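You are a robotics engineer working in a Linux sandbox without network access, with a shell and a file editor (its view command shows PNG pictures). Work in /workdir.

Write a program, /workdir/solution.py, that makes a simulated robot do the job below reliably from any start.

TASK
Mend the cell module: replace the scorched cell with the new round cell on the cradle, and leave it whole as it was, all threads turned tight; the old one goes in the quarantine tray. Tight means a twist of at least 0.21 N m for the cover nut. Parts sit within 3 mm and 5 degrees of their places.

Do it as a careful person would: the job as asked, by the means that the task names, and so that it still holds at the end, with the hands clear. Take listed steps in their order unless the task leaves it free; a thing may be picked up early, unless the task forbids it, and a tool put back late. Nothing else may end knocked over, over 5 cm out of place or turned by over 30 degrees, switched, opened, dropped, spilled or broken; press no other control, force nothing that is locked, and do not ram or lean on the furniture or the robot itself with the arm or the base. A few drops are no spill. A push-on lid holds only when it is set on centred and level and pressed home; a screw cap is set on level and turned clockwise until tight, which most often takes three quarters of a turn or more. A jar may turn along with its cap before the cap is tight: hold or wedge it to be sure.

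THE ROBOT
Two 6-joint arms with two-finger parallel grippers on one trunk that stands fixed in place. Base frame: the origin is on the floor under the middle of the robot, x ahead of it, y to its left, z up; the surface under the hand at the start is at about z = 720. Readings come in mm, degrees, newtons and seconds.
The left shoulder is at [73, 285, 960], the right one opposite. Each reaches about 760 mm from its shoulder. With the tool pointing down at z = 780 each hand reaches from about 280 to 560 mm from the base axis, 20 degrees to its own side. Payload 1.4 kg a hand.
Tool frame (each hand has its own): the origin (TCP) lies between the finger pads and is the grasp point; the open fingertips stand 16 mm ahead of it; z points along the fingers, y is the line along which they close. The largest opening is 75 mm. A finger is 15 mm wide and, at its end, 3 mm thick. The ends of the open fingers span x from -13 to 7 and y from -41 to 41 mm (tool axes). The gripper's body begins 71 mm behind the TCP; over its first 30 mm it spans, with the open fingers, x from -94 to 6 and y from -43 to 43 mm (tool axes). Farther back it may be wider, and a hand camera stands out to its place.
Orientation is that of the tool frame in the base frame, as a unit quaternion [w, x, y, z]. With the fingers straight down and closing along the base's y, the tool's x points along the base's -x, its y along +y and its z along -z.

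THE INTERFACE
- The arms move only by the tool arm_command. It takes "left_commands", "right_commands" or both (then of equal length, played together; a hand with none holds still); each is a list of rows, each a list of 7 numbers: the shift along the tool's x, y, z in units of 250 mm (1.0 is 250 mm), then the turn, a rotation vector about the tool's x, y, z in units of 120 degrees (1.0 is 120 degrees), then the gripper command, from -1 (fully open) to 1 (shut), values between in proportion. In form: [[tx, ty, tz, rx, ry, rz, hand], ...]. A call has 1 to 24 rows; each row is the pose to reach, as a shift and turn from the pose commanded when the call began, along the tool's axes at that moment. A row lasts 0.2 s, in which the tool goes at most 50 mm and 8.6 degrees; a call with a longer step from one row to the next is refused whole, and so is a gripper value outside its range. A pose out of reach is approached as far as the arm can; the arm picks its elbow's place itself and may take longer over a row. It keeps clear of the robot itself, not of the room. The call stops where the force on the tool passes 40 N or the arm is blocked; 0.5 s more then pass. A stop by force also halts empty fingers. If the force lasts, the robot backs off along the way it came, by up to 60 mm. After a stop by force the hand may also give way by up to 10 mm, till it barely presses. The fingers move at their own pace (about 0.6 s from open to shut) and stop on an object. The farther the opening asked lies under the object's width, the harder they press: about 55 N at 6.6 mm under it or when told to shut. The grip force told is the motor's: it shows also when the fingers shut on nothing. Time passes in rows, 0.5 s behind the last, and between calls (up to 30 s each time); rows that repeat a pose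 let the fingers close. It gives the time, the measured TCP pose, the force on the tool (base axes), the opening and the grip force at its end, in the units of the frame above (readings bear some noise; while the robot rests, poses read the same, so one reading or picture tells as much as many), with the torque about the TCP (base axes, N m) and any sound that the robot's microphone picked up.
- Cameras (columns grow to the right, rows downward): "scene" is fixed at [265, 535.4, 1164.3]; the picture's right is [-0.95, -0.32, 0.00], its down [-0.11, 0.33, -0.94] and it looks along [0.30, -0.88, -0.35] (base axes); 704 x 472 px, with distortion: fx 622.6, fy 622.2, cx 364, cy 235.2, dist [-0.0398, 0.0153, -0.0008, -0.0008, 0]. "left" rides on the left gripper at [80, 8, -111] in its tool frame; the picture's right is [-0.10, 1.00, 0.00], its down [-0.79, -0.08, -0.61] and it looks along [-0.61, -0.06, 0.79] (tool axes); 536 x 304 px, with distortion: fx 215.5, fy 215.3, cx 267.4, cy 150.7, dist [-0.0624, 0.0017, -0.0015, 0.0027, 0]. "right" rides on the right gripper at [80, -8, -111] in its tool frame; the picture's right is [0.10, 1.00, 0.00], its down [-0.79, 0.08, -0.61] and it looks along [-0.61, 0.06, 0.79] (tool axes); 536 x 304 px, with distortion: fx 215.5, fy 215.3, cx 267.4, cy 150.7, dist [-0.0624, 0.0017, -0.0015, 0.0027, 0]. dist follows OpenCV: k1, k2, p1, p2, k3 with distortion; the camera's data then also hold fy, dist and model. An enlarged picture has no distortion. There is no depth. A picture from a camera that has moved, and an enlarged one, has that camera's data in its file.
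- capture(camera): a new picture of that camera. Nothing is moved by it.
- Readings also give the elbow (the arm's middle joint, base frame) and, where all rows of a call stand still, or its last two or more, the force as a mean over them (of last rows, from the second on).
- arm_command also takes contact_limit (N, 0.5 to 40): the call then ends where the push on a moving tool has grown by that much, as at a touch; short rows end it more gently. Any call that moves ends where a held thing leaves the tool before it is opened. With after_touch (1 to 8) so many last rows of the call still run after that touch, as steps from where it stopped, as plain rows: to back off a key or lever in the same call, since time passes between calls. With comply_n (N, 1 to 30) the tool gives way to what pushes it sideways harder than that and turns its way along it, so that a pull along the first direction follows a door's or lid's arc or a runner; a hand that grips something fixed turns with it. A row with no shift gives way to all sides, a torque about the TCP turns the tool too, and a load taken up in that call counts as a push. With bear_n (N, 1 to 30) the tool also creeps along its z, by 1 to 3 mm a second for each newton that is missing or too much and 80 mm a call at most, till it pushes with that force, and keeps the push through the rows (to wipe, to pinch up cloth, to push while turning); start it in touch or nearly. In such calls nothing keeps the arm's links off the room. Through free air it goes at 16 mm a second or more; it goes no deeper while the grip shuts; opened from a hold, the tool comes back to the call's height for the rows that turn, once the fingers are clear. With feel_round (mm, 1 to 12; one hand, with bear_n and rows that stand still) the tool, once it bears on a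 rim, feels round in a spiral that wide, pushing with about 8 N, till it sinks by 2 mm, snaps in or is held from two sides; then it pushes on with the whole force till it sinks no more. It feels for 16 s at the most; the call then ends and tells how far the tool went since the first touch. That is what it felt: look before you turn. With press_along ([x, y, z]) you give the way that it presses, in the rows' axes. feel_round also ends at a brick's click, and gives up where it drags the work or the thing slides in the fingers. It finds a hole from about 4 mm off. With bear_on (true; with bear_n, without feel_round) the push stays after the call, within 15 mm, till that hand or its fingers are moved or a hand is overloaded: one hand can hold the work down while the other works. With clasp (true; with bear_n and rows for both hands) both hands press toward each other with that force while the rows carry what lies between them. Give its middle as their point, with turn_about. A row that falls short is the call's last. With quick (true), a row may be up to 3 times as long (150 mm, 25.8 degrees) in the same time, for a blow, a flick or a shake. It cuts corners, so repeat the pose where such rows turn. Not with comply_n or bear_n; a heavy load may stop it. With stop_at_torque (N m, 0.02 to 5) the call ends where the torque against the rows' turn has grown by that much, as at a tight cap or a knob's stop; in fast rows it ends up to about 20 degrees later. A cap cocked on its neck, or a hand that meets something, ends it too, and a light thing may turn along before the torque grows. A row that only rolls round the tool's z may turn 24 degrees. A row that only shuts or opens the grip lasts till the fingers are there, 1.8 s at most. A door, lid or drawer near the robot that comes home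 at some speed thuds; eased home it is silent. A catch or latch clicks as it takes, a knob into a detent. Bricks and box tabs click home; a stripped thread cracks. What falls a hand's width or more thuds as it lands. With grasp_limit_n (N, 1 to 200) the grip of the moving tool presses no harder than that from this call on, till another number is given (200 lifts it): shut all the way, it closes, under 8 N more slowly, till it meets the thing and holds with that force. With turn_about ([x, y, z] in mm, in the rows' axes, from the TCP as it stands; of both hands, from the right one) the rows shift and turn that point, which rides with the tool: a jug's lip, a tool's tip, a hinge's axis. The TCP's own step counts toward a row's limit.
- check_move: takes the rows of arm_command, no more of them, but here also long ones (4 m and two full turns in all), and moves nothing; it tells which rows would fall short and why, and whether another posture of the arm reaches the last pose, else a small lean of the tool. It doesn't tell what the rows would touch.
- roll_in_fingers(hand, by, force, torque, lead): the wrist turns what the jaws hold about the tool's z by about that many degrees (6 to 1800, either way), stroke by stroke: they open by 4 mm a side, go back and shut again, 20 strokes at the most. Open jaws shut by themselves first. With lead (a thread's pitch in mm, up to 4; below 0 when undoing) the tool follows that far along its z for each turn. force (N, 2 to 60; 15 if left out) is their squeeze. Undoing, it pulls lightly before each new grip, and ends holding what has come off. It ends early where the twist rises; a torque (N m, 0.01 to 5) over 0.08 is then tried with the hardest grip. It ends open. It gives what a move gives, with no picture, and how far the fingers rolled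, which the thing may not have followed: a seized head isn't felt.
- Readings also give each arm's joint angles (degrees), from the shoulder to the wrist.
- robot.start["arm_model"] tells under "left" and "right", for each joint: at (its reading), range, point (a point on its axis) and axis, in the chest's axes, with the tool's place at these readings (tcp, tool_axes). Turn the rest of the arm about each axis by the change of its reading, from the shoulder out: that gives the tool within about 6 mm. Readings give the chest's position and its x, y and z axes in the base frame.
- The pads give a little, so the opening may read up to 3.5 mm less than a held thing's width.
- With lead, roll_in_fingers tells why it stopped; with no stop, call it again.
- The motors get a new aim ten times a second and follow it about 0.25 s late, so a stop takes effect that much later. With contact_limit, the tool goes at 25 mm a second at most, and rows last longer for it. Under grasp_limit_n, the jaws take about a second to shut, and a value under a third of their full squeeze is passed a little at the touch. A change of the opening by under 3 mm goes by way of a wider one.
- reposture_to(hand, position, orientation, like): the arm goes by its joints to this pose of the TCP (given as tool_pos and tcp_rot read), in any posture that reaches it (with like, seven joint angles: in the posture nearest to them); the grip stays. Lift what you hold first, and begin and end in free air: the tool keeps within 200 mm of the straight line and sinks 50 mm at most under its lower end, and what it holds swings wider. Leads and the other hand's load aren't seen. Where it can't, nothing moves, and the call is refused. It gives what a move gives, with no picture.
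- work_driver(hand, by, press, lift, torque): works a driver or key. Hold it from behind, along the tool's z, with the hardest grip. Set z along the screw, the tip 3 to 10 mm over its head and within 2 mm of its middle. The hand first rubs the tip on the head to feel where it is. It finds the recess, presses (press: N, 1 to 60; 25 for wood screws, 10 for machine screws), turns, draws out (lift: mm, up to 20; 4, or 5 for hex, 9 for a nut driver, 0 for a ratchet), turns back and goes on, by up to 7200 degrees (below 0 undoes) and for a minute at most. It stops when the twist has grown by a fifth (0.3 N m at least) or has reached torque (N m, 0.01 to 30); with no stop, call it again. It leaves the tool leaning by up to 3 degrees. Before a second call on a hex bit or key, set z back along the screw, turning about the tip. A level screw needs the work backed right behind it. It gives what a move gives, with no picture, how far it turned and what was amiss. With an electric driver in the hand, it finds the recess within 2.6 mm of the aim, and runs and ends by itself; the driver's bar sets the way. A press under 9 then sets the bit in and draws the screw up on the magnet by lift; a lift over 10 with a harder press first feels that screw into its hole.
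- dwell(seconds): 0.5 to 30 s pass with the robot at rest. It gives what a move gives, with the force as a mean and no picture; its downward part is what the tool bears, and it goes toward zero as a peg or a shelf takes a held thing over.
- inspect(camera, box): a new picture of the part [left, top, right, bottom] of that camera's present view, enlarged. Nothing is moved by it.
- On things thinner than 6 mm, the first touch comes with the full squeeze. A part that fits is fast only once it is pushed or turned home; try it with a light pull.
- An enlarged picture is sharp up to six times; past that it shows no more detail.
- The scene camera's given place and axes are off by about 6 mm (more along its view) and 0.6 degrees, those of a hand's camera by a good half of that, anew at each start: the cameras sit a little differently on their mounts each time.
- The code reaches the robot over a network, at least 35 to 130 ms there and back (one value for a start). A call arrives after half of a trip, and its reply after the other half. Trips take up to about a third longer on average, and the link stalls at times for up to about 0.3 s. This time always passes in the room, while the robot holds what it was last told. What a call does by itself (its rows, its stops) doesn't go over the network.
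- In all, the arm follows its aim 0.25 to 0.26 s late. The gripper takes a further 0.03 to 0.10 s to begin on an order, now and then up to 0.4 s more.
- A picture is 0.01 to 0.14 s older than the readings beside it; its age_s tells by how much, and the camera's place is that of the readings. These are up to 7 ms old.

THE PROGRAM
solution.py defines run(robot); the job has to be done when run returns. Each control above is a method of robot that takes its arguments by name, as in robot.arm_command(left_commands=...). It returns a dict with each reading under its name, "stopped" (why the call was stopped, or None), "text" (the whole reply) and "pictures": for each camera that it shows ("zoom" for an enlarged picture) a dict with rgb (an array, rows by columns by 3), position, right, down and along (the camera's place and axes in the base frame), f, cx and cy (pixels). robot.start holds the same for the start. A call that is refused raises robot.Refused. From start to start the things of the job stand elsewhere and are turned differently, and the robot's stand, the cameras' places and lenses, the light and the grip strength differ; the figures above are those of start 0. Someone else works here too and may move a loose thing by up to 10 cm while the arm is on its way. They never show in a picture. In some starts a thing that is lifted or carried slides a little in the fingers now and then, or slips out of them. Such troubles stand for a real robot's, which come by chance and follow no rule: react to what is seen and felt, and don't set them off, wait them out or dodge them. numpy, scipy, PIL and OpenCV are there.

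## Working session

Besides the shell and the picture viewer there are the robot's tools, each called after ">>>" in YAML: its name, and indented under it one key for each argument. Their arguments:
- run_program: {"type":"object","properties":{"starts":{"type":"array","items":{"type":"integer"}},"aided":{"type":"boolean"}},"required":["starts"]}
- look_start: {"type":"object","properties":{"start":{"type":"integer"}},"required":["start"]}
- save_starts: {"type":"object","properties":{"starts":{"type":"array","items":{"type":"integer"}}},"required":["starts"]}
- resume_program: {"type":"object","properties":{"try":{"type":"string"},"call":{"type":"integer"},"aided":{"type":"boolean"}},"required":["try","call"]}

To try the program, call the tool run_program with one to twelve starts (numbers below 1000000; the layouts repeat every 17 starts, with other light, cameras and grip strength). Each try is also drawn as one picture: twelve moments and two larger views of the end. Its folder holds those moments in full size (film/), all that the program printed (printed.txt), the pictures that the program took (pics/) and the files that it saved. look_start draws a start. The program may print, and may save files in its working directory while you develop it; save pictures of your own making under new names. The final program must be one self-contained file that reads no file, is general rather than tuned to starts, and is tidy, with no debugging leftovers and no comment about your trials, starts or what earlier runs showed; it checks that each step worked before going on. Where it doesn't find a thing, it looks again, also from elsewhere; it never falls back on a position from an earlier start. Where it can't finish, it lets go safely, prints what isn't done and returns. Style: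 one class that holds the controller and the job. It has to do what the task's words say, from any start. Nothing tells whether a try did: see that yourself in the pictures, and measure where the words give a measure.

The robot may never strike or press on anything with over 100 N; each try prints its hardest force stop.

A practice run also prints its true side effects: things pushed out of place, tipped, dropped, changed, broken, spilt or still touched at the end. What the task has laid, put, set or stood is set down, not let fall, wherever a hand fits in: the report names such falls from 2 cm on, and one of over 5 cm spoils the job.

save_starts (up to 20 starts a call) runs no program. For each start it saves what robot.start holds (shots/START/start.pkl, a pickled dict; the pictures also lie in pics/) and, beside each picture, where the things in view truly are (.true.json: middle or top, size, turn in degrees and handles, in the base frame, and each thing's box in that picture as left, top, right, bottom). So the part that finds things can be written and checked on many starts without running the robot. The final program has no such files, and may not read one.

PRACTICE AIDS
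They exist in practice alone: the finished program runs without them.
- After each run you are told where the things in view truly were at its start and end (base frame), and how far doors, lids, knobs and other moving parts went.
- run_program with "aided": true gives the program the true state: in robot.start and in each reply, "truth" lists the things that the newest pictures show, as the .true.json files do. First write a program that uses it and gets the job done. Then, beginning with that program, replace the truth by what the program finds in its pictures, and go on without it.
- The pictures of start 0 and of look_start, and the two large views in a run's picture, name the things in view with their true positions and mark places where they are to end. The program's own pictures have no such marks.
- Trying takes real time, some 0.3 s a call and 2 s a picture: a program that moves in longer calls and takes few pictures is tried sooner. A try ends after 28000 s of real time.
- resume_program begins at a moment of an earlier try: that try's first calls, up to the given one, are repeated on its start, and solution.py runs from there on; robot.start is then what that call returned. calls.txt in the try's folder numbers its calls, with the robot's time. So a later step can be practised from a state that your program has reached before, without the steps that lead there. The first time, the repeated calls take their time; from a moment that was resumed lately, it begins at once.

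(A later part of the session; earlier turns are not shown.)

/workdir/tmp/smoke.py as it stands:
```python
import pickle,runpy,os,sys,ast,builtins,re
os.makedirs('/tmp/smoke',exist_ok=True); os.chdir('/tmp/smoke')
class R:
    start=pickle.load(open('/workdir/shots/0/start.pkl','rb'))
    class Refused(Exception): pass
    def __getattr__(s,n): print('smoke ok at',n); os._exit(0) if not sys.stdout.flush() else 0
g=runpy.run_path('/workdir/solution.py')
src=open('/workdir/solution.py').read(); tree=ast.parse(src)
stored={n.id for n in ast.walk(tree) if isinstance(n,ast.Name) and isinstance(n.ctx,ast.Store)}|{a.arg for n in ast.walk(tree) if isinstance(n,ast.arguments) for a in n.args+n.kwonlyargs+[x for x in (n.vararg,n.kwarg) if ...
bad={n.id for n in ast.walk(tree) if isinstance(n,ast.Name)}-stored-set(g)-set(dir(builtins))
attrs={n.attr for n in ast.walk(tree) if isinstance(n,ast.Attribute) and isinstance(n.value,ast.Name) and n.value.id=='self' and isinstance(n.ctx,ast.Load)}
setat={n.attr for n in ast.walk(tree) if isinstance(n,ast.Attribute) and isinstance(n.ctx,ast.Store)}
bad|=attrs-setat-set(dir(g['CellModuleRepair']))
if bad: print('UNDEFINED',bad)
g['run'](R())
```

```bash
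cd /workdir; ls; ls src; wc -l src/*; cat build.sh; cat tmp/e.py; cat tmp/dev.py; cat tmp/ov.sh tmp/lg.sh
```

```text
__pycache__
build.sh
m.png
old
pics
runs
shots
solution.py
src
start0
tmp
00_head.py
10_geom.py
20_shapes.py
30_parts.py
40_kin.py
50_vision.py
52_find.py
54_kinds.py
60_control.py
62_plan.py
64_map.py
66_choose.py
70_handle.py
72_line.py
75_nuts.py
80_job.py
99_run.py
    11 src/00_head.py
    82 src/10_geom.py
   135 src/20_shapes.py
    61 src/30_parts.py
   142 src/40_kin.py
   178 src/50_vision.py
   136 src/52_find.py
    89 src/54_kinds.py
   176 src/60_control.py
   158 src/62_plan.py
   251 src/64_map.py
    69 src/66_choose.py
   147 src/70_handle.py
    65 src/72_line.py
   185 src/75_nuts.py
   199 src/80_job.py
     4 src/99_run.py
  2088 total
#!/bin/bash
# ./build.sh [experiment file]: with an argument adds dev helpers
cd /workdir
if [ -n "$1" ]; then cat $(ls src/*.py | grep -v 99_) tmp/dev.py $1 > solution.py; else cat src/*.py > solution.py; fi
python3 -m py_compile solution.py
python3 tmp/smoke.py
def run(robot): stages(robot)


import pickle, time
np.set_printoptions(precision=2,suppress=True,linewidth=170)
def draw(view,fits,name=None,k=1):
    im=cv2.resize(np.clip(view.rgb*170/np.percentile(view.rgb,95),0,255).astype('u1')[:,:,::-1],None,fx=k,fy=k,interpolation=cv2.INTER_CUBIC)
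    for fit in (fits if isinstance(fits,list) else [fits]):
      if fit is not None and fit.count:
        for u,h in zip(project(view,carry(inv(view.pose)@fit.pose,fit.points)),fit.hits):
            cv2.circle(im,tuple(int(round(a)) for a in (u+.5)*k-.5),1 if k>1 else 0,(0,255,0) if h else (0,0,255),-1)
    if name: cv2.imwrite(name,im)
    return im
def tr(T,*names):
    for t in T or []:
        if any(n in t['name'] for n in names): print('   T',t['name'],t.get('centre'),t.get('yaw'),t.get('tilt'))
def truth_things(T):
    out={}
    for t in T or []:
        if 'centre' in t: out.setdefault(t['name'],[]).append(t)
    return out
def save_state(j,name='state.pkl'):
    d={k:v for k,v in vars(j).items() if k not in('robot','fit_result','last')}
    def cv(o):
        if isinstance(o,SimpleNamespace): return ('NS',{k:cv(v) for k,v in vars(o).items() if k not in('rgb','fits')})
        if isinstance(o,(Box,Drum,Shape)): return ('NT',type(o).__name__,[cv(v) for v in o])
        if isinstance(o,list): return ('L',[cv(v) for v in o])
        if isinstance(o,tuple): return ('T',[cv(v) for v in o])
        if isinstance(o,dict): return ('D',{k:cv(v) for k,v in o.items()})
        return ('V',o)
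    pickle.dump(cv(d),open(name,'wb'))
def load_state(robot,name):
    def cv(o):
        t=o[0]
        if t=='NS': return SimpleNamespace(**{k:cv(v) for k,v in o[1].items()})
        if t=='NT': return globals()[o[1]](*[cv(v) for v in o[2]])
        if t=='L': return [cv(v) for v in o[1]]
        if t=='T': return tuple(cv(v) for v in o[1])
        if t=='D': return {k:cv(v) for k,v in o[1].items()}
        return o[1]
    j=CellModuleRepair.__new__(CellModuleRepair); j.drag={}; vars(j).update(cv(pickle.load(open(name,'rb')))); j.robot=robot
    return j
def say(j,arm,tag,M=None):
    T=j.tool(arm); P=T if M is None else inv(M)@T
    print(tag,'p',P[:3,3].round(1),'yaw %.1f'%heading(-P[:3,0]),'z',P[:2,2].round(3),'F',arm.force.round(1),'M',arm.moment,'gap',arm.gap,arm.squeeze)
def brief(r): print('   >',' | '.join(l for l in r['text'].split('\n') if not l.startswith(('left_','right_','chest','time_s','truth')))[:600])
def quick_cal(j,arm,M,n=7):
    j.find_mount(arm)
    pts=carry(M,[(x,y,z) for x in np.linspace(-110,110,9) for y in (-27,27) for z in (104,)])
    C=j.viewpoints(arm,pts,1500)
    w=np.array([3,1.5,1,1,1.5,.6]); ch=[C[0]]
    while len(ch)<n: ch.append(C[np.argmax(np.min([np.linalg.norm((C-c)*w,axis=1) for c in ch],0))])
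    while ch:
        k=int(np.argmin([np.linalg.norm((c-arm.joints)*w) for c in ch])); q=ch.pop(k)
        j.travel(arm,q); v=j.snap(arm,carry(M,corners(WHOLE)),20 if len(arm.sightings)<3 else 6)
        G=[g if g[:3,0]@M[:3,0]>0 else g@spin(Z*180) for g in lid_guesses(v,824,M[:2,3],190)]
        fits=[fit_edges(v,WHOLE,g,(5,5,8,4,4,3),4,pivot=(0,0,104)) for g in G]
        if not fits: print('none'); continue
        f=max(fits,key=lambda f:f.count)
        if f.support>.7:
            arm.sightings.append((v,inv(v.pose)@f.pose,np.array([.4,.4,.4,.12,.1,.1])))
            M=j.calibrate(M); j.things['module'].pose=M
    print('cal',arm.terms,j.fit_result.cost)
    return M
VIEWS=[]
def keep(v,tag,**k):
    d=dict(vars(v)); d['rgb']=np.round(v.rgb).astype('u1'); VIEWS.append((tag,d,k)); pickle.dump(VIEWS,open('views.pkl','wb')); return v

import traceback, functools, os, re
LOGF=open('log.txt','w',buffering=1)
ST=SimpleNamespace(calls=0,truth={},depth=0,pics=0,j=None,texts={})
_print=print
def L(*a): _print('%d %.0fs'%(ST.calls,ST.j.now if hasattr(ST.j,'now') else 0),' '*ST.depth,*a,file=LOGF)
def fmt(v):
    if isinstance(v,np.ndarray) and v.shape==(4,4): return '<%.1f %.1f %.1f h%.1f z(%.2f %.2f)>'%(*v[:3,3],heading(v[:3,0]),*v[:2,2])
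    if isinstance(v,Grasp): return 'G(%.0f w%.0f)'%(np.degrees(np.arctan2(v.pose[0,2],v.pose[2,2])),v.width)
    if isinstance(v,SimpleNamespace):
        if hasattr(v,'side'): return v.name[0].upper()
        if hasattr(v,'legs'): return 'plan %s %s %s final %s legs %d'%(fmt(v.arm),fmt(v.grasp),fmt(v.end),v.final,len(v.legs))
        if hasattr(v,'rise'): return 'w(%s %.0f %.0f..%.0f r%.2f)'%(fmt(v.arm),between(v.grasp.pose[:3,2],-Z),getattr(v,'low',0),getattr(v,'high',0),v.rise)
        if hasattr(v,'support'): return 'fit(%.2f %d %s)'%(v.support,v.count,fmt(v.pose))
        return 'ns'
    if isinstance(v,(float,np.floating)): return '%.1f'%v
    if isinstance(v,tuple): return '('+' '.join(fmt(x) for x in v if not(isinstance(x,np.ndarray) and x.ndim==1))+')'
    if isinstance(v,list) : return '[%d]'%len(v)
    if callable(v): return ''
    return str(v)[:40]
def wrap_method(name,after=None,enter=False):
    f=getattr(CellModuleRepair,name)
    @functools.wraps(f)
    def g(self,*a,**k):
        ST.j=self
        if enter: L(name+'>',*map(fmt,a)); ST.depth+=1
        c=ST.calls
        try: r=f(self,*a,**k)
        finally: ST.depth-=enter
        x=after(self,r,*a,**k) if after else ''
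        if x is not None and (not enter or r is not None or x): L(name,*([] if enter else [fmt(v) for v in a if not(isinstance(v,np.ndarray))]),'=',fmt(r),x,'(%d)'%(ST.calls-c))
        return r
    setattr(CellModuleRepair,name,g)
_call=CellModuleRepair.call
def call(self,control,**k):
    ST.calls+=1; ST.j=self
    try: r=_call(self,control,**k)
    except self.robot.Refused as e: ST.calls-=1; L('REFUSED',control,e); raise
    self.now=r.get('time_s',getattr(self,'now',0))
    if r.get('truth'): ST.truth=truth_things(r['truth'])
    for n in ('module base','quarantine tray','cradle','leaflet'):
        for t in ST.truth.get(n,[]):
            v=np.r_[t['centre'],t['yaw'],t['tilt']]; old=ST.__dict__.setdefault('was',{}).setdefault(n,v)
            if np.abs(v-old).max()>2.5: L('MOVED',n,old,'->',v); ST.was[n]=v
    if r.get('stopped'): L('STOPPED',r['stopped'])
    for l in r['text'].split('\n'):
        if l and not l.startswith(('left_','right_','chest','time_s','truth')) and 'allow a turn' not in l and 'of its own' not in l:
            key=re.sub(r'[-0-9.]+','#',l)[:70]; n=ST.texts[key]=ST.texts.get(key,0)+1
            if l!='taken' and (n<3 or any(w in l for w in ('sound','heard','thud','click','crack','commanded','short'))): L('TEXT',l[:300])
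    return r
CellModuleRepair.call=call
_fit=fit_edges
def fit_edges(view,*a,**k):
    f=_fit(view,*a,**k); view.__dict__.setdefault('fits',[]).append(f); ST.view=view; return f
def shot(j,tag):
    v=ST.view; f=max(v.fits,key=lambda f:f.count*f.support); v.fits=[]
    draw(v,f,'v%03d_%s.jpg'%(ST.calls,tag.replace(' ','_'))); del v.fits
    keep(v,'%d %s'%(ST.calls,tag),pose=f.pose); return '[%.2f %d]'%(f.support,f.count)
def keep(v,tag,**k):
    d=dict(vars(v)); d['rgb']=np.round(v.rgb).astype('u1')
    with open('views.pkl','ab') as f: pickle.dump([(tag,d,k)],f)
    return v
TN={'module':'module base','lid':'module cover','tray':'quarantine tray','new cell':'round cell','old cell':'scorched cell','left nut':'cover nut','right nut':'cover nut'}
def true_of(name,p):
    T=ST.truth.get(TN[name])
    if not T: return ''
    t=min(T,key=lambda t:norm(np.array(t['centre'])-p)); return 'T%s y%s t%s'%(t['centre'],t['yaw'],t['tilt'])
wrap_method('examine',lambda j,r,arm,name,*a:shot(j,name)+' '+true_of(name,carry(j.things[name].pose,kind_of(name).middle)))
def _held(j,r,arm):
    G=arm.held.grasp; p=carry(j.tool(arm)@G,kind_of(arm.held.name).middle)
    return shot(j,'held')+' mid%s ax%s gap %.1f model%s %s'%(carry(G,kind_of(arm.held.name).middle).round(1),G[:3,2].round(2),arm.gap,p.round(1),true_of(arm.held.name,p))
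wrap_method('check_hold',_held)
wrap_method('settle',lambda j,r,arm,pose,point=(0,0,0),**k:'err%s %s'%((carry(j.tool(arm),point)-carry(pose,point)).round(1),angles(j.tool(arm)[:3,:3]@pose[:3,:3].T).round(1)))
wrap_method('lower',lambda j,r,arm,pose,*a:'err%s F%s'%(((j.tool(arm)@arm.held.grasp)[:3,3]-pose[:3,3]).round(1),arm.force))
wrap_method('close',lambda j,r,arm,*a:'gap %.1f %.0f'%(arm.gap,arm.squeeze))
for n in ('plan','strokes','comes_off','find_mount'): wrap_method(n)
def _sw(j,r,work,*a,**k):
    P=j.tool(work.arm)@inv(work.grasp.pose); t=ST.truth.get('module base',[{}])[0]
    n=min(ST.truth.get('cover nut',[{'centre':[0,0,0],'yaw':0}]),key=lambda t:norm(np.array(t['centre'])-work.foot))
    return 'err%s J3 %.0f F%s Mz %.2f M%s y%s N%s y%s'%((P[:3,3]-work.foot-Z*work.rise).round(1),work.arm.joints[2],work.arm.force.round(0),work.arm.moment[2],t.get('centre'),t.get('yaw'),n['centre'],n['yaw'])
wrap_method('sweep',_sw); wrap_method('measure',lambda j,r,v,name,*a:'' if traceback.extract_stack()[-3].name=='confirm' else None)
wrap_method('confirm',lambda j,r,arm,name,m:shot(j,'place')+' '+j.things[name].place+fmt(j.where(name)))
wrap_method('follow',lambda j,r,arm,*a,**k:'%s F%s'%(fmt(j.tool(arm)@arm.held.grasp),arm.force.round(0)) if traceback.extract_stack()[-3].name=='ease_down' else None)
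wrap_method('slide',lambda j,r,arm,pose,*a,**k:'err%s F%s'%((j.tool(arm)[:3,3]-pose[:3,3]).round(1),arm.force.round(0)) if traceback.extract_stack()[-4].name=='comes_off' else None)
for n in ('take','hover','set_down','release','search','mate','line_up','put_aside','map_table','recover','start_nut','tighten','look_over_module'): wrap_method(n,enter=True)
def _cmp(j,r,arm,viewer):
    v=ST.view; n=len(v.fits)//2; best=lambda fs:max(fs,key=lambda f:f.count*f.support); a,b=best(v.fits[:n]),best(v.fits[n:]); del v.fits
    name=arm.held.name; P=j.tool(arm)@arm.held.grasp; M=j.things['module'].pose; ft=foot_of(name,P)
    draw(v,[a,b],'v%03d_cmp.jpg'%ST.calls); keep(v,'%d cmp'%ST.calls,name=name,part=P,module=M,tool=j.tool(arm),gap=arm.gap,worker=arm.name,base=a.pose,held=b.pose)
    ray=carry(inv(M),v.pose[:3,3])-carry(inv(M)@P,ft); S=inv(a.pose)@b.pose; B=inv(M)@P
    return 'eye%s base[%.2f %d] part[%.2f %d] seen%s believed%s rot%s'%(ray.round(0),a.support,a.count,b.support,b.count,carry(S,ft).round(1),carry(B,ft).round(1),angles(S[:3,:3]@B[:3,:3].T).round(1))
def _quiet(f):
    return lambda j,r,*a,**k:f(j,r,*a,**k)
wrap_method('compare',_cmp); wrap_method('ease_down'); wrap_method('anchor')
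TRIES=3
def print(*a): _print(*a); ST.j and L('PRINT',*a)
def stages(robot,state=None,last=99):
    if state:
        j=load_state(robot,state); ST.calls=j.calls; first=j.stage
    else: j=CellModuleRepair(robot); first=0
    ST.j=j
    for k,(what,step) in enumerate(j.steps()):
        if first<=k<=last:
            j.stage=k; j.calls=ST.calls; save_state(j,'s%d.pkl'%k); L('=====',k,what)
            try: ok=j.persist(what,step,TRIES)
            except Exception as e: L(traceback.format_exc()); ok=False; print(repr(e))
            if not ok: print('FAILED stage',k,'from call',j.calls,'at',ST.calls); return None
    if k<=last: j.withdraw()
    j.stage=min(k,last)+1; j.calls=ST.calls; save_state(j,'s%d.pkl'%j.stage); print('done to',j.stage,'call',ST.calls,'t',j.now); return j
_send=CellModuleRepair.send
def send(self,arm,aims,opening=None,**k):
    d=dict(arm=arm.name,before=arm.joints.copy(),aim0=arm.aim.copy(),aims=np.array(aims),held=arm.held and arm.held.name,gap=arm.gap,k=k,by=[f.name for f in traceback.extract_stack()[-6:-1] if f.name!='g'],lag=arm.lag.copy())
    r=_send(self,arm,aims,opening,**k); d.update(after=arm.joints.copy(),call=ST.calls,F=arm.force,M=arm.moment,gap1=arm.gap,t=self.now)
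    with open('sends.pkl','ab') as f: pickle.dump(d,f)
    return r
CellModuleRepair.send=send
#!/bin/bash
# overview of a run's log: stages, troubles, moves, texts
grep "=====\|PRINT\|MOVED\|TEXT\|STOPPED\|REFUSED\|anchor" /workdir/runs/$1/log.txt | sed 's/ *===== \([0-9]*\).*/ ==\1/; s/PRINT Trouble with [^:]*:/!!/; s/MOVED module base .*->/M/; s/  */ /g; s/\. / /g; s/\[ /[/g; s/\.\]/]/g; s/ [0-9]*s / /; s/ = None.*//' | cut -c1-${W:-110} | tr '\n' '|'; echo
#!/bin/bash
# lg.sh RUN FROM TO [exclude]
awk -v a=$2 -v b=$3 '$1>=a && $1<=b' /workdir/runs/$1/log.txt | grep -v "${4:-^$}" | sed 's/sweep w(/sw(/; s/= None//; s/\.0\b//g; s/  */ /g; s/\[ /[/g; s/z(-\?0.00 -\?0.00)//g; s/ (1)$//; s/, / /g' | cut -c1-${W:-170}
```

```bash
cd /workdir; cp solution.py old/solution_0740.py; ./build.sh tmp/e.py
```

```text
smoke ok at reposture_to
```

>>> run_program:
  starts: [18,20,22,26,27,28,29,30]
  aided: true

```text
start 18: the program ran to its end; ended at 714 s after 294 calls; force stops 0; side effects: rw bad is still touched; picture: runs/041_start18/film.png
truly, at the start (base frame, mm): module base middle [529.0, -126.0, 776.0], turned -72.0 degrees; round cell middle [511.0, -72.0, 765.0], turned -72.0 degrees; round cell middle [535.0, -143.0, 765.0], turned -72.0 degrees; round cell middle [546.0, -179.0, 765.0], turned -72.0 degrees; round cell middle [410.0, -393.0, 741.0], turned 17.0 degrees; cell comb middle [529.0, -126.0, 798.0], turned -72.0 degrees; module cover middle [529.0, -126.0, 814.0], turned -72.0 degrees; cover nut middle [500.0, -36.0, 833.0], turned -72.0 degrees; cover nut middle [558.0, -215.0, 833.0], turned -72.0 degrees; scorched cell middle [523.0, -108.0, 765.0], turned -72.0 degrees; bin top [452.0, 100.0, 724.0], turned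 -32.0 degrees; cradle middle [410.0, -393.0, 726.0], turned -73.0 degrees; quarantine tray middle [452.0, 100.0, 737.0], turned -32.0 degrees
truly, at the end (base frame, mm): module base middle [528.0, -125.0, 776.0], turned -72.0 degrees; round cell middle [510.0, -72.0, 765.0], turned -72.0 degrees; round cell middle [534.0, -143.0, 765.0], turned -71.0 degrees; round cell middle [546.0, -179.0, 765.0], turned -72.0 degrees; round cell middle [410.0, -393.0, 741.0], turned 17.0 degrees; cell comb middle [572.0, -406.0, 726.0], turned -92.0 degrees; module cover middle [571.0, -406.0, 742.0], turned -92.0 degrees; cover nut middle [377.0, -30.0, 729.0], turned -110.0 degrees; cover nut middle [397.0, -181.0, 729.0], turned -9.0 degrees; scorched cell middle [465.0, 86.0, 808.0], turned -121.0 degrees; bin top [452.0, 100.0, 724.0], turned -32.0 degrees; quarantine tray middle [452.0, 100.0, 737.0], turned -32.0 degrees; leaflet middle [761.0, -172.0, 853.0], turned -86.0 degrees
Trouble with putting the scorched cell in the tray: the tray has been moved
Trouble with putting the scorched cell in the tray: the right arm cannot reach there
Trouble with putting the scorched cell in the tray: the right arm cannot reach there
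FAILED stage 5 from call 268 at 294

start 20: the program ran to its end; ended at 1500 s after 692 calls; force stops 0; side effects: none; picture: runs/041_start20/film.png
truly, at the start (base frame, mm): module base middle [493.0, -118.0, 776.0], turned -108.0 degrees; round cell middle [511.0, -64.0, 765.0], turned -108.0 degrees; round cell middle [488.0, -136.0, 765.0], turned -108.0 degrees; round cell middle [476.0, -171.0, 765.0], turned -108.0 degrees; round cell middle [461.0, -465.0, 741.0], turned 21.0 degrees; cell comb middle [493.0, -118.0, 798.0], turned -108.0 degrees; module cover middle [493.0, -118.0, 814.0], turned -108.0 degrees; cover nut middle [522.0, -28.0, 833.0], turned -108.0 degrees; cover nut middle [465.0, -207.0, 833.0], turned -108.0 degrees; scorched cell middle [499.0, -100.0, 765.0], turned -108.0 degrees; bin top [525.0, 155.0, 724.0], turned -90.0 degrees; quarantine tray middle [525.0, 155.0, 737.0], turned -90.0 degrees; cradle middle [461.0, -465.0, 726.0], turned -69.0 degrees; leaflet middle [715.0, -192.0, 853.0], turned -101.0 degrees
truly, at the end (base frame, mm): module base middle [487.0, -117.0, 776.0], turned -109.0 degrees; round cell middle [505.0, -64.0, 765.0], turned -109.0 degrees; round cell middle [481.0, -135.0, 765.0], turned -108.0 degrees; round cell middle [469.0, -171.0, 765.0], turned -108.0 degrees; round cell middle [492.0, -100.0, 765.0], turned 151.0 degrees; cell comb middle [487.0, -118.0, 798.0], turned -109.0 degrees; module cover middle [487.0, -118.0, 814.0], turned -109.0 degrees; cover nut middle [518.0, -28.0, 833.0], turned -102.0 degrees; cover nut middle [456.0, -206.0, 833.0], turned 14.0 degrees; scorched cell middle [522.0, 164.0, 759.0], turned -131.0 degrees; bin top [526.0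, 156.0, 724.0], turned -90.0 degrees; cradle middle [461.0, -466.0, 726.0], turned -69.0 degrees; quarantine tray middle [526.0, 156.0, 737.0], turned -90.0 degrees
done to 14 call 692 t 1500.3

start 22: the program ran to its end; ended at 1337 s after 667 calls; force stops 0; side effects: none; picture: runs/041_start22/film.png
truly, at the start (base frame, mm): module base middle [491.0, -27.0, 776.0], turned -94.0 degrees; round cell middle [495.0, 30.0, 765.0], turned -94.0 degrees; round cell middle [490.0, -45.0, 765.0], turned -94.0 degrees; round cell middle [487.0, -83.0, 765.0], turned -94.0 degrees; round cell middle [393.0, -298.0, 741.0], turned -5.0 degrees; cell comb middle [491.0, -26.0, 798.0], turned -94.0 degrees; module cover middle [491.0, -26.0, 814.0], turned -94.0 degrees; cover nut middle [498.0, 67.0, 833.0], turned -94.0 degrees; cover nut middle [485.0, -120.0, 833.0], turned -94.0 degrees; scorched cell middle [492.0, -8.0, 765.0], turned -94.0 degrees; bin top [475.0, 205.0, 724.0], turned -90.0 degrees; cradle middle [393.0, -298.0, 726.0], turned -95.0 degrees; quarantine tray middle [475.0, 205.0, 737.0], turned -90.0 degrees; leaflet middle [708.0, -162.0, 853.0], turned -94.0 degrees
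truly, at the end (base frame, mm): module base middle [489.0, -27.0, 776.0], turned -95.0 degrees; round cell middle [495.0, 29.0, 765.0], turned -96.0 degrees; round cell middle [488.0, -46.0, 765.0], turned -95.0 degrees; round cell middle [485.0, -83.0, 765.0], turned -94.0 degrees; round cell middle [492.0, -8.0, 765.0], turned 115.0 degrees; cell comb middle [489.0, -27.0, 798.0], turned -95.0 degrees; module cover middle [490.0, -27.0, 814.0], turned -95.0 degrees; cover nut middle [498.0, 67.0, 833.0], turned 170.0 degrees; cover nut middle [481.0, -121.0, 833.0], turned 26.0 degrees; scorched cell middle [477.0, 204.0, 759.0], turned -21.0 degrees; bin top [475.0, 205.0, 724.0], turned -90.0 degrees; cradle middle [392.0, -298.0, 726.0], turned -95.0 degrees; quarantine tray middle [475.0, 205.0, 737.0], turned -90.0 degrees
done to 14 call 667 t 1336.6

start 26: the program ran to its end; ended at 1366 s after 739 calls; force stops 0; side effects: none; picture: runs/041_start26/film.png
truly, at the start (base frame, mm): module base middle [480.0, -45.0, 776.0], turned -86.0 degrees; round cell middle [477.0, 11.0, 765.0], turned -86.0 degrees; round cell middle [482.0, -64.0, 765.0], turned -86.0 degrees; round cell middle [484.0, -101.0, 765.0], turned -86.0 degrees; round cell middle [534.0, -323.0, 741.0], turned -38.0 degrees; cell comb middle [480.0, -45.0, 798.0], turned -86.0 degrees; module cover middle [480.0, -45.0, 814.0], turned -86.0 degrees; cover nut middle [474.0, 48.0, 833.0], turned -86.0 degrees; cover nut middle [487.0, -139.0, 833.0], turned -86.0 degrees; scorched cell middle [479.0, -27.0, 765.0], turned -86.0 degrees; bin top [680.0, 29.0, 724.0], turned -36.0 degrees; cradle middle [534.0, -323.0, 726.0], turned -128.0 degrees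; quarantine tray middle [680.0, 29.0, 737.0], turned -36.0 degrees
truly, at the end (base frame, mm): module base middle [474.0, -43.0, 776.0], turned -85.0 degrees; round cell middle [468.0, 13.0, 765.0], turned -85.0 degrees; round cell middle [476.0, -62.0, 765.0], turned -84.0 degrees; round cell middle [479.0, -99.0, 765.0], turned -84.0 degrees; round cell middle [471.0, -25.0, 765.0], turned -106.0 degrees; cell comb middle [474.0, -44.0, 798.0], turned -84.0 degrees; module cover middle [474.0, -44.0, 814.0], turned -84.0 degrees; cover nut middle [465.0, 50.0, 833.0], turned 3.0 degrees; cover nut middle [483.0, -137.0, 833.0], turned 37.0 degrees; scorched cell middle [686.0, 26.0, 759.0], turned -15.0 degrees; bin top [680.0, 29.0, 724.0], turned -36.0 degrees; cradle middle [534.0, -323.0, 726.0], turned -128.0 degrees
Trouble with putting the lid back: the right arm cannot reach there
done to 14 call 739 t 1366.1

start 27: the program ran to its end; ended at 1323 s after 677 calls; force stops 0; side effects: none; picture: runs/041_start27/film.png
truly, at the start (base frame, mm): module base middle [520.0, -217.0, 776.0], turned -64.0 degrees; round cell middle [495.0, -167.0, 765.0], turned -64.0 degrees; round cell middle [529.0, -234.0, 765.0], turned -64.0 degrees; round cell middle [545.0, -267.0, 765.0], turned -64.0 degrees; round cell middle [579.0, -400.0, 741.0], turned 8.0 degrees; cell comb middle [520.0, -217.0, 798.0], turned -64.0 degrees; module cover middle [520.0, -217.0, 814.0], turned -64.0 degrees; cover nut middle [478.0, -133.0, 833.0], turned -64.0 degrees; cover nut middle [562.0, -301.0, 833.0], turned -64.0 degrees; scorched cell middle [512.0, -200.0, 765.0], turned -64.0 degrees; bin top [553.0, 18.0, 724.0], turned -1.0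 degrees; quarantine tray middle [553.0, 18.0, 737.0], turned -1.0 degrees; cradle middle [579.0, -400.0, 726.0], turned -82.0 degrees
truly, at the end (base frame, mm): module base middle [516.0, -219.0, 776.0], turned -61.0 degrees; round cell middle [490.0, -169.0, 765.0], turned -61.0 degrees; round cell middle [525.0, -235.0, 765.0], turned -62.0 degrees; round cell middle [543.0, -268.0, 765.0], turned -61.0 degrees; round cell middle [508.0, -201.0, 765.0], turned -142.0 degrees; cell comb middle [517.0, -218.0, 798.0], turned -61.0 degrees; module cover middle [516.0, -218.0, 814.0], turned -61.0 degrees; cover nut middle [471.0, -136.0, 833.0], turned 115.0 degrees; cover nut middle [561.0, -301.0, 833.0], turned 122.0 degrees; scorched cell middle [528.0, 20.0, 759.0], turned 37.0 degrees; bin top [553.0, 18.0, 724.0], turned -1.0 degrees; cradle middle [579.0, -400.0, 726.0], turned -82.0 degrees
done to 14 call 677 t 1322.8

start 28: the program ran to its end; ended at 1589 s after 777 calls; force stops 0; side effects: none; picture: runs/041_start28/film.png
truly, at the start (base frame, mm): module base middle [502.0, 111.0, 776.0], turned -73.0 degrees; round cell middle [485.0, 165.0, 765.0], turned -73.0 degrees; round cell middle [508.0, 94.0, 765.0], turned -73.0 degrees; round cell middle [519.0, 58.0, 765.0], turned -73.0 degrees; round cell middle [525.0, -306.0, 741.0], turned -11.0 degrees; cell comb middle [502.0, 111.0, 798.0], turned -73.0 degrees; module cover middle [502.0, 111.0, 814.0], turned -73.0 degrees; cover nut middle [474.0, 201.0, 833.0], turned -73.0 degrees; cover nut middle [530.0, 22.0, 833.0], turned -73.0 degrees; scorched cell middle [496.0, 129.0, 765.0], turned -73.0 degrees; bin top [625.0, 305.0, 724.0], turned -90.0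 degrees; cradle middle [525.0, -306.0, 726.0], turned -101.0 degrees; quarantine tray middle [625.0, 305.0, 737.0], turned -90.0 degrees
truly, at the end (base frame, mm): module base middle [496.0, 110.0, 776.0], turned -74.0 degrees; round cell middle [479.0, 164.0, 765.0], turned -73.0 degrees; round cell middle [501.0, 93.0, 765.0], turned -73.0 degrees; round cell middle [512.0, 57.0, 765.0], turned -72.0 degrees; round cell middle [491.0, 129.0, 765.0], turned 6.0 degrees; cell comb middle [496.0, 110.0, 798.0], turned -73.0 degrees; module cover middle [496.0, 111.0, 814.0], turned -74.0 degrees; cover nut middle [470.0, 201.0, 833.0], turned 116.0 degrees; cover nut middle [522.0, 20.0, 833.0], turned -99.0 degrees; scorched cell middle [613.0, 306.0, 759.0], turned 0.0 degrees; bin top [625.0, 305.0, 724.0], turned -90.0 degrees; cradle middle [525.0, -306.0, 726.0], turned -101.0 degrees; quarantine tray middle [625.0, 305.0, 737.0], turned -90.0 degrees
done to 14 call 777 t 1589.0

start 29: the program ran to its end; ended at 1354 s after 675 calls; force stops 0; side effects: none; picture: runs/041_start29/film.png
truly, at the start (base frame, mm): module base middle [472.0, 72.0, 776.0], turned -98.0 degrees; round cell middle [480.0, 128.0, 765.0], turned -98.0 degrees; round cell middle [470.0, 54.0, 765.0], turned -98.0 degrees; round cell middle [464.0, 17.0, 765.0], turned -98.0 degrees; round cell middle [614.0, -25.0, 741.0], turned 70.0 degrees; cell comb middle [472.0, 72.0, 798.0], turned -98.0 degrees; module cover middle [472.0, 72.0, 814.0], turned -98.0 degrees; cover nut middle [485.0, 165.0, 833.0], turned -98.0 degrees; cover nut middle [459.0, -21.0, 833.0], turned -98.0 degrees; scorched cell middle [475.0, 91.0, 765.0], turned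 -98.0 degrees; bin top [380.0, 264.0, 724.0], turned -165.0 degrees; quarantine tray middle [380.0, 264.0, 737.0], turned -165.0 degrees; leaflet middle [652.0, 331.0, 853.0], turned -53.0 degrees; cradle middle [614.0, -25.0, 726.0], turned -20.0 degrees
truly, at the end (base frame, mm): module base middle [462.0, 70.0, 776.0], turned -101.0 degrees; round cell middle [473.0, 125.0, 765.0], turned -101.0 degrees; round cell middle [458.0, 52.0, 765.0], turned -101.0 degrees; round cell middle [451.0, 15.0, 765.0], turned -101.0 degrees; round cell middle [466.0, 88.0, 765.0], turned -167.0 degrees; cell comb middle [463.0, 70.0, 798.0], turned -101.0 degrees; module cover middle [463.0, 70.0, 814.0], turned -101.0 degrees; cover nut middle [481.0, 162.0, 833.0], turned 105.0 degrees; cover nut middle [444.0, -22.0, 833.0], turned 14.0 degrees; scorched cell middle [379.0, 260.0, 759.0], turned -55.0 degrees; bin top [381.0, 264.0, 724.0], turned -165.0 degrees; quarantine tray middle [381.0, 264.0, 737.0], turned -165.0 degrees; leaflet middle [652.0, 331.0, 853.0], turned -53.0 degrees
Trouble with putting the scorched cell in the tray: the tray has been moved
done to 14 call 675 t 1353.9

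start 30: the program ran to its end; ended at 1579 s after 711 calls; force stops 0; side effects: none; picture: runs/041_start30/film.png
truly, at the start (base frame, mm): module base middle [489.0, 62.0, 776.0], turned -84.0 degrees; round cell middle [483.0, 118.0, 765.0], turned -84.0 degrees; round cell middle [491.0, 44.0, 765.0], turned -84.0 degrees; round cell middle [494.0, 6.0, 765.0], turned -84.0 degrees; round cell middle [653.0, -136.0, 741.0], turned -8.0 degrees; cell comb middle [489.0, 62.0, 798.0], turned -84.0 degrees; module cover middle [489.0, 62.0, 814.0], turned -84.0 degrees; cover nut middle [479.0, 156.0, 833.0], turned -84.0 degrees; cover nut middle [498.0, -31.0, 833.0], turned -84.0 degrees; scorched cell middle [487.0, 81.0, 765.0], turned -84.0 degrees; bin top [629.0, 172.0, 724.0], turned -67.0 degrees; cradle middle [653.0, -136.0, 726.0], turned -98.0 degrees; quarantine tray middle [629.0, 172.0, 737.0], turned -67.0 degrees
truly, at the end (base frame, mm): module base middle [481.0, 63.0, 776.0], turned -84.0 degrees; round cell middle [476.0, 119.0, 765.0], turned -84.0 degrees; round cell middle [483.0, 45.0, 765.0], turned -84.0 degrees; round cell middle [487.0, 7.0, 765.0], turned -85.0 degrees; round cell middle [480.0, 82.0, 765.0], turned -41.0 degrees; cell comb middle [482.0, 63.0, 798.0], turned -84.0 degrees; module cover middle [482.0, 63.0, 814.0], turned -84.0 degrees; cover nut middle [472.0, 157.0, 834.0], turned 114.0 degrees; cover nut middle [491.0, -30.0, 833.0], turned -50.0 degrees; scorched cell middle [633.0, 170.0, 759.0], turned -17.0 degrees; bin top [629.0, 172.0, 724.0], turned -67.0 degrees
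done to 14 call 711 t 1578.9
```

```bash
cd /workdir; for s in 18 20 22 26 27 28 29 30; do echo "--$s"; tmp/ov.sh 041_start$s; done
```

```text
--18
0 ==0|1 anchor L|2 anchor R|61 ==1|145 ==2|241 ==3|265 ==4|268 ==5|288 !! the tray has been moved|289 anchor L|291 anchor R|291 !! the right arm cannot reach there|292 anchor L|294 anchor R|294 !! the right arm cannot reach there|294 PRINT FAILED stage 5 from call 268 at 294|
--20
0 ==0|1 anchor L|2 anchor R|62 ==1|161 ==2|233 ==3|258 ==4|261 ==5|283 ==6|353 ==7|397 ==8|428 M [490 -118 776 -109 0]|498 anchor R|522 ==9|553 M [487 -116 776 -109 0]|600 ==10|637 ==11|667 ==12|678 ==13|692 PRINT done to 14 call 692 t 1500.3|
--22
0 ==0|1 anchor L|2 anchor R|63 ==1|125 ==2|197 ==3|226 ==4|229 ==5|261 ==6|336 ==7|411 ==8|493 ==9|570 ==10|618 ==11|638 ==12|653 ==13|667 PRINT done to 14 call 667 t 1336.6|
--26
0 ==0|1 anchor L|2 anchor R|63 ==1|135 ==2|209 ==3|237 ==4|240 ==5|285 ==6|374 ==7|393 !! the right arm cannot reach there|394 anchor L|396 anchor R|461 ==8|505 M [475 -44 776 -84 0]|558 ==9|641 ==10|686 ==11|708 ==12|725 ==13|739 PRINT done to 14 call 739 t 1366.1|
--27
0 ==0|1 anchor L|2 anchor R|63 ==1|132 ==2|202 ==3|225 ==4|227 ==5|252 ==6|346 ==7|391 ==8|424 M [517 -218 776 -61 0]|472 ==9|542 anchor R|570 ==10|620 ==11|642 ==12|664 ==13|677 PRINT done to 14 call 677 t 1322.8|
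--28
0 ==0|1 anchor L|2 anchor R|62 ==1|133 ==2|281 ==3|307 ==4|310 ==5|339 ==6|405 ==7|454 ==8|487 M [499 111 777 -73 1]|541 ==9|660 M [496 111 776 -73 0]|671 ==10|729 ==11|749 ==12|765 ==13|777 PRINT done to 14 call 777 t 1589.0|
--29
0 ==0|1 anchor L|2 anchor R|65 ==1|129 ==2|175 M [468 71 776 -100 0]|197 ==3|222 ==4|225 ==5|241 !! the tray has been moved|242 anchor L|254 anchor R|282 ==6|369 ==7|426 ==8|500 ==9|534 M [465 71 776 -99 0]|549 M [462 71 776 -101 0]|582 ==10|625 ==11|645 ==12|661 ==13|675 PRINT done to 14 call 675 t 1353.9|
--30
0 ==0|1 anchor L|2 anchor R|62 ==1|130 ==2|215 ==3|245 ==4|247 ==5|271 ==6|374 ==7|424 ==8|464 M [486 63 777 -82 0]|512 ==9|549 M [482 64 777 -83 1]|608 ==10|663 ==11|684 ==12|698 ==13|711 PRINT done to 14 call 711 t 1578.9|
```

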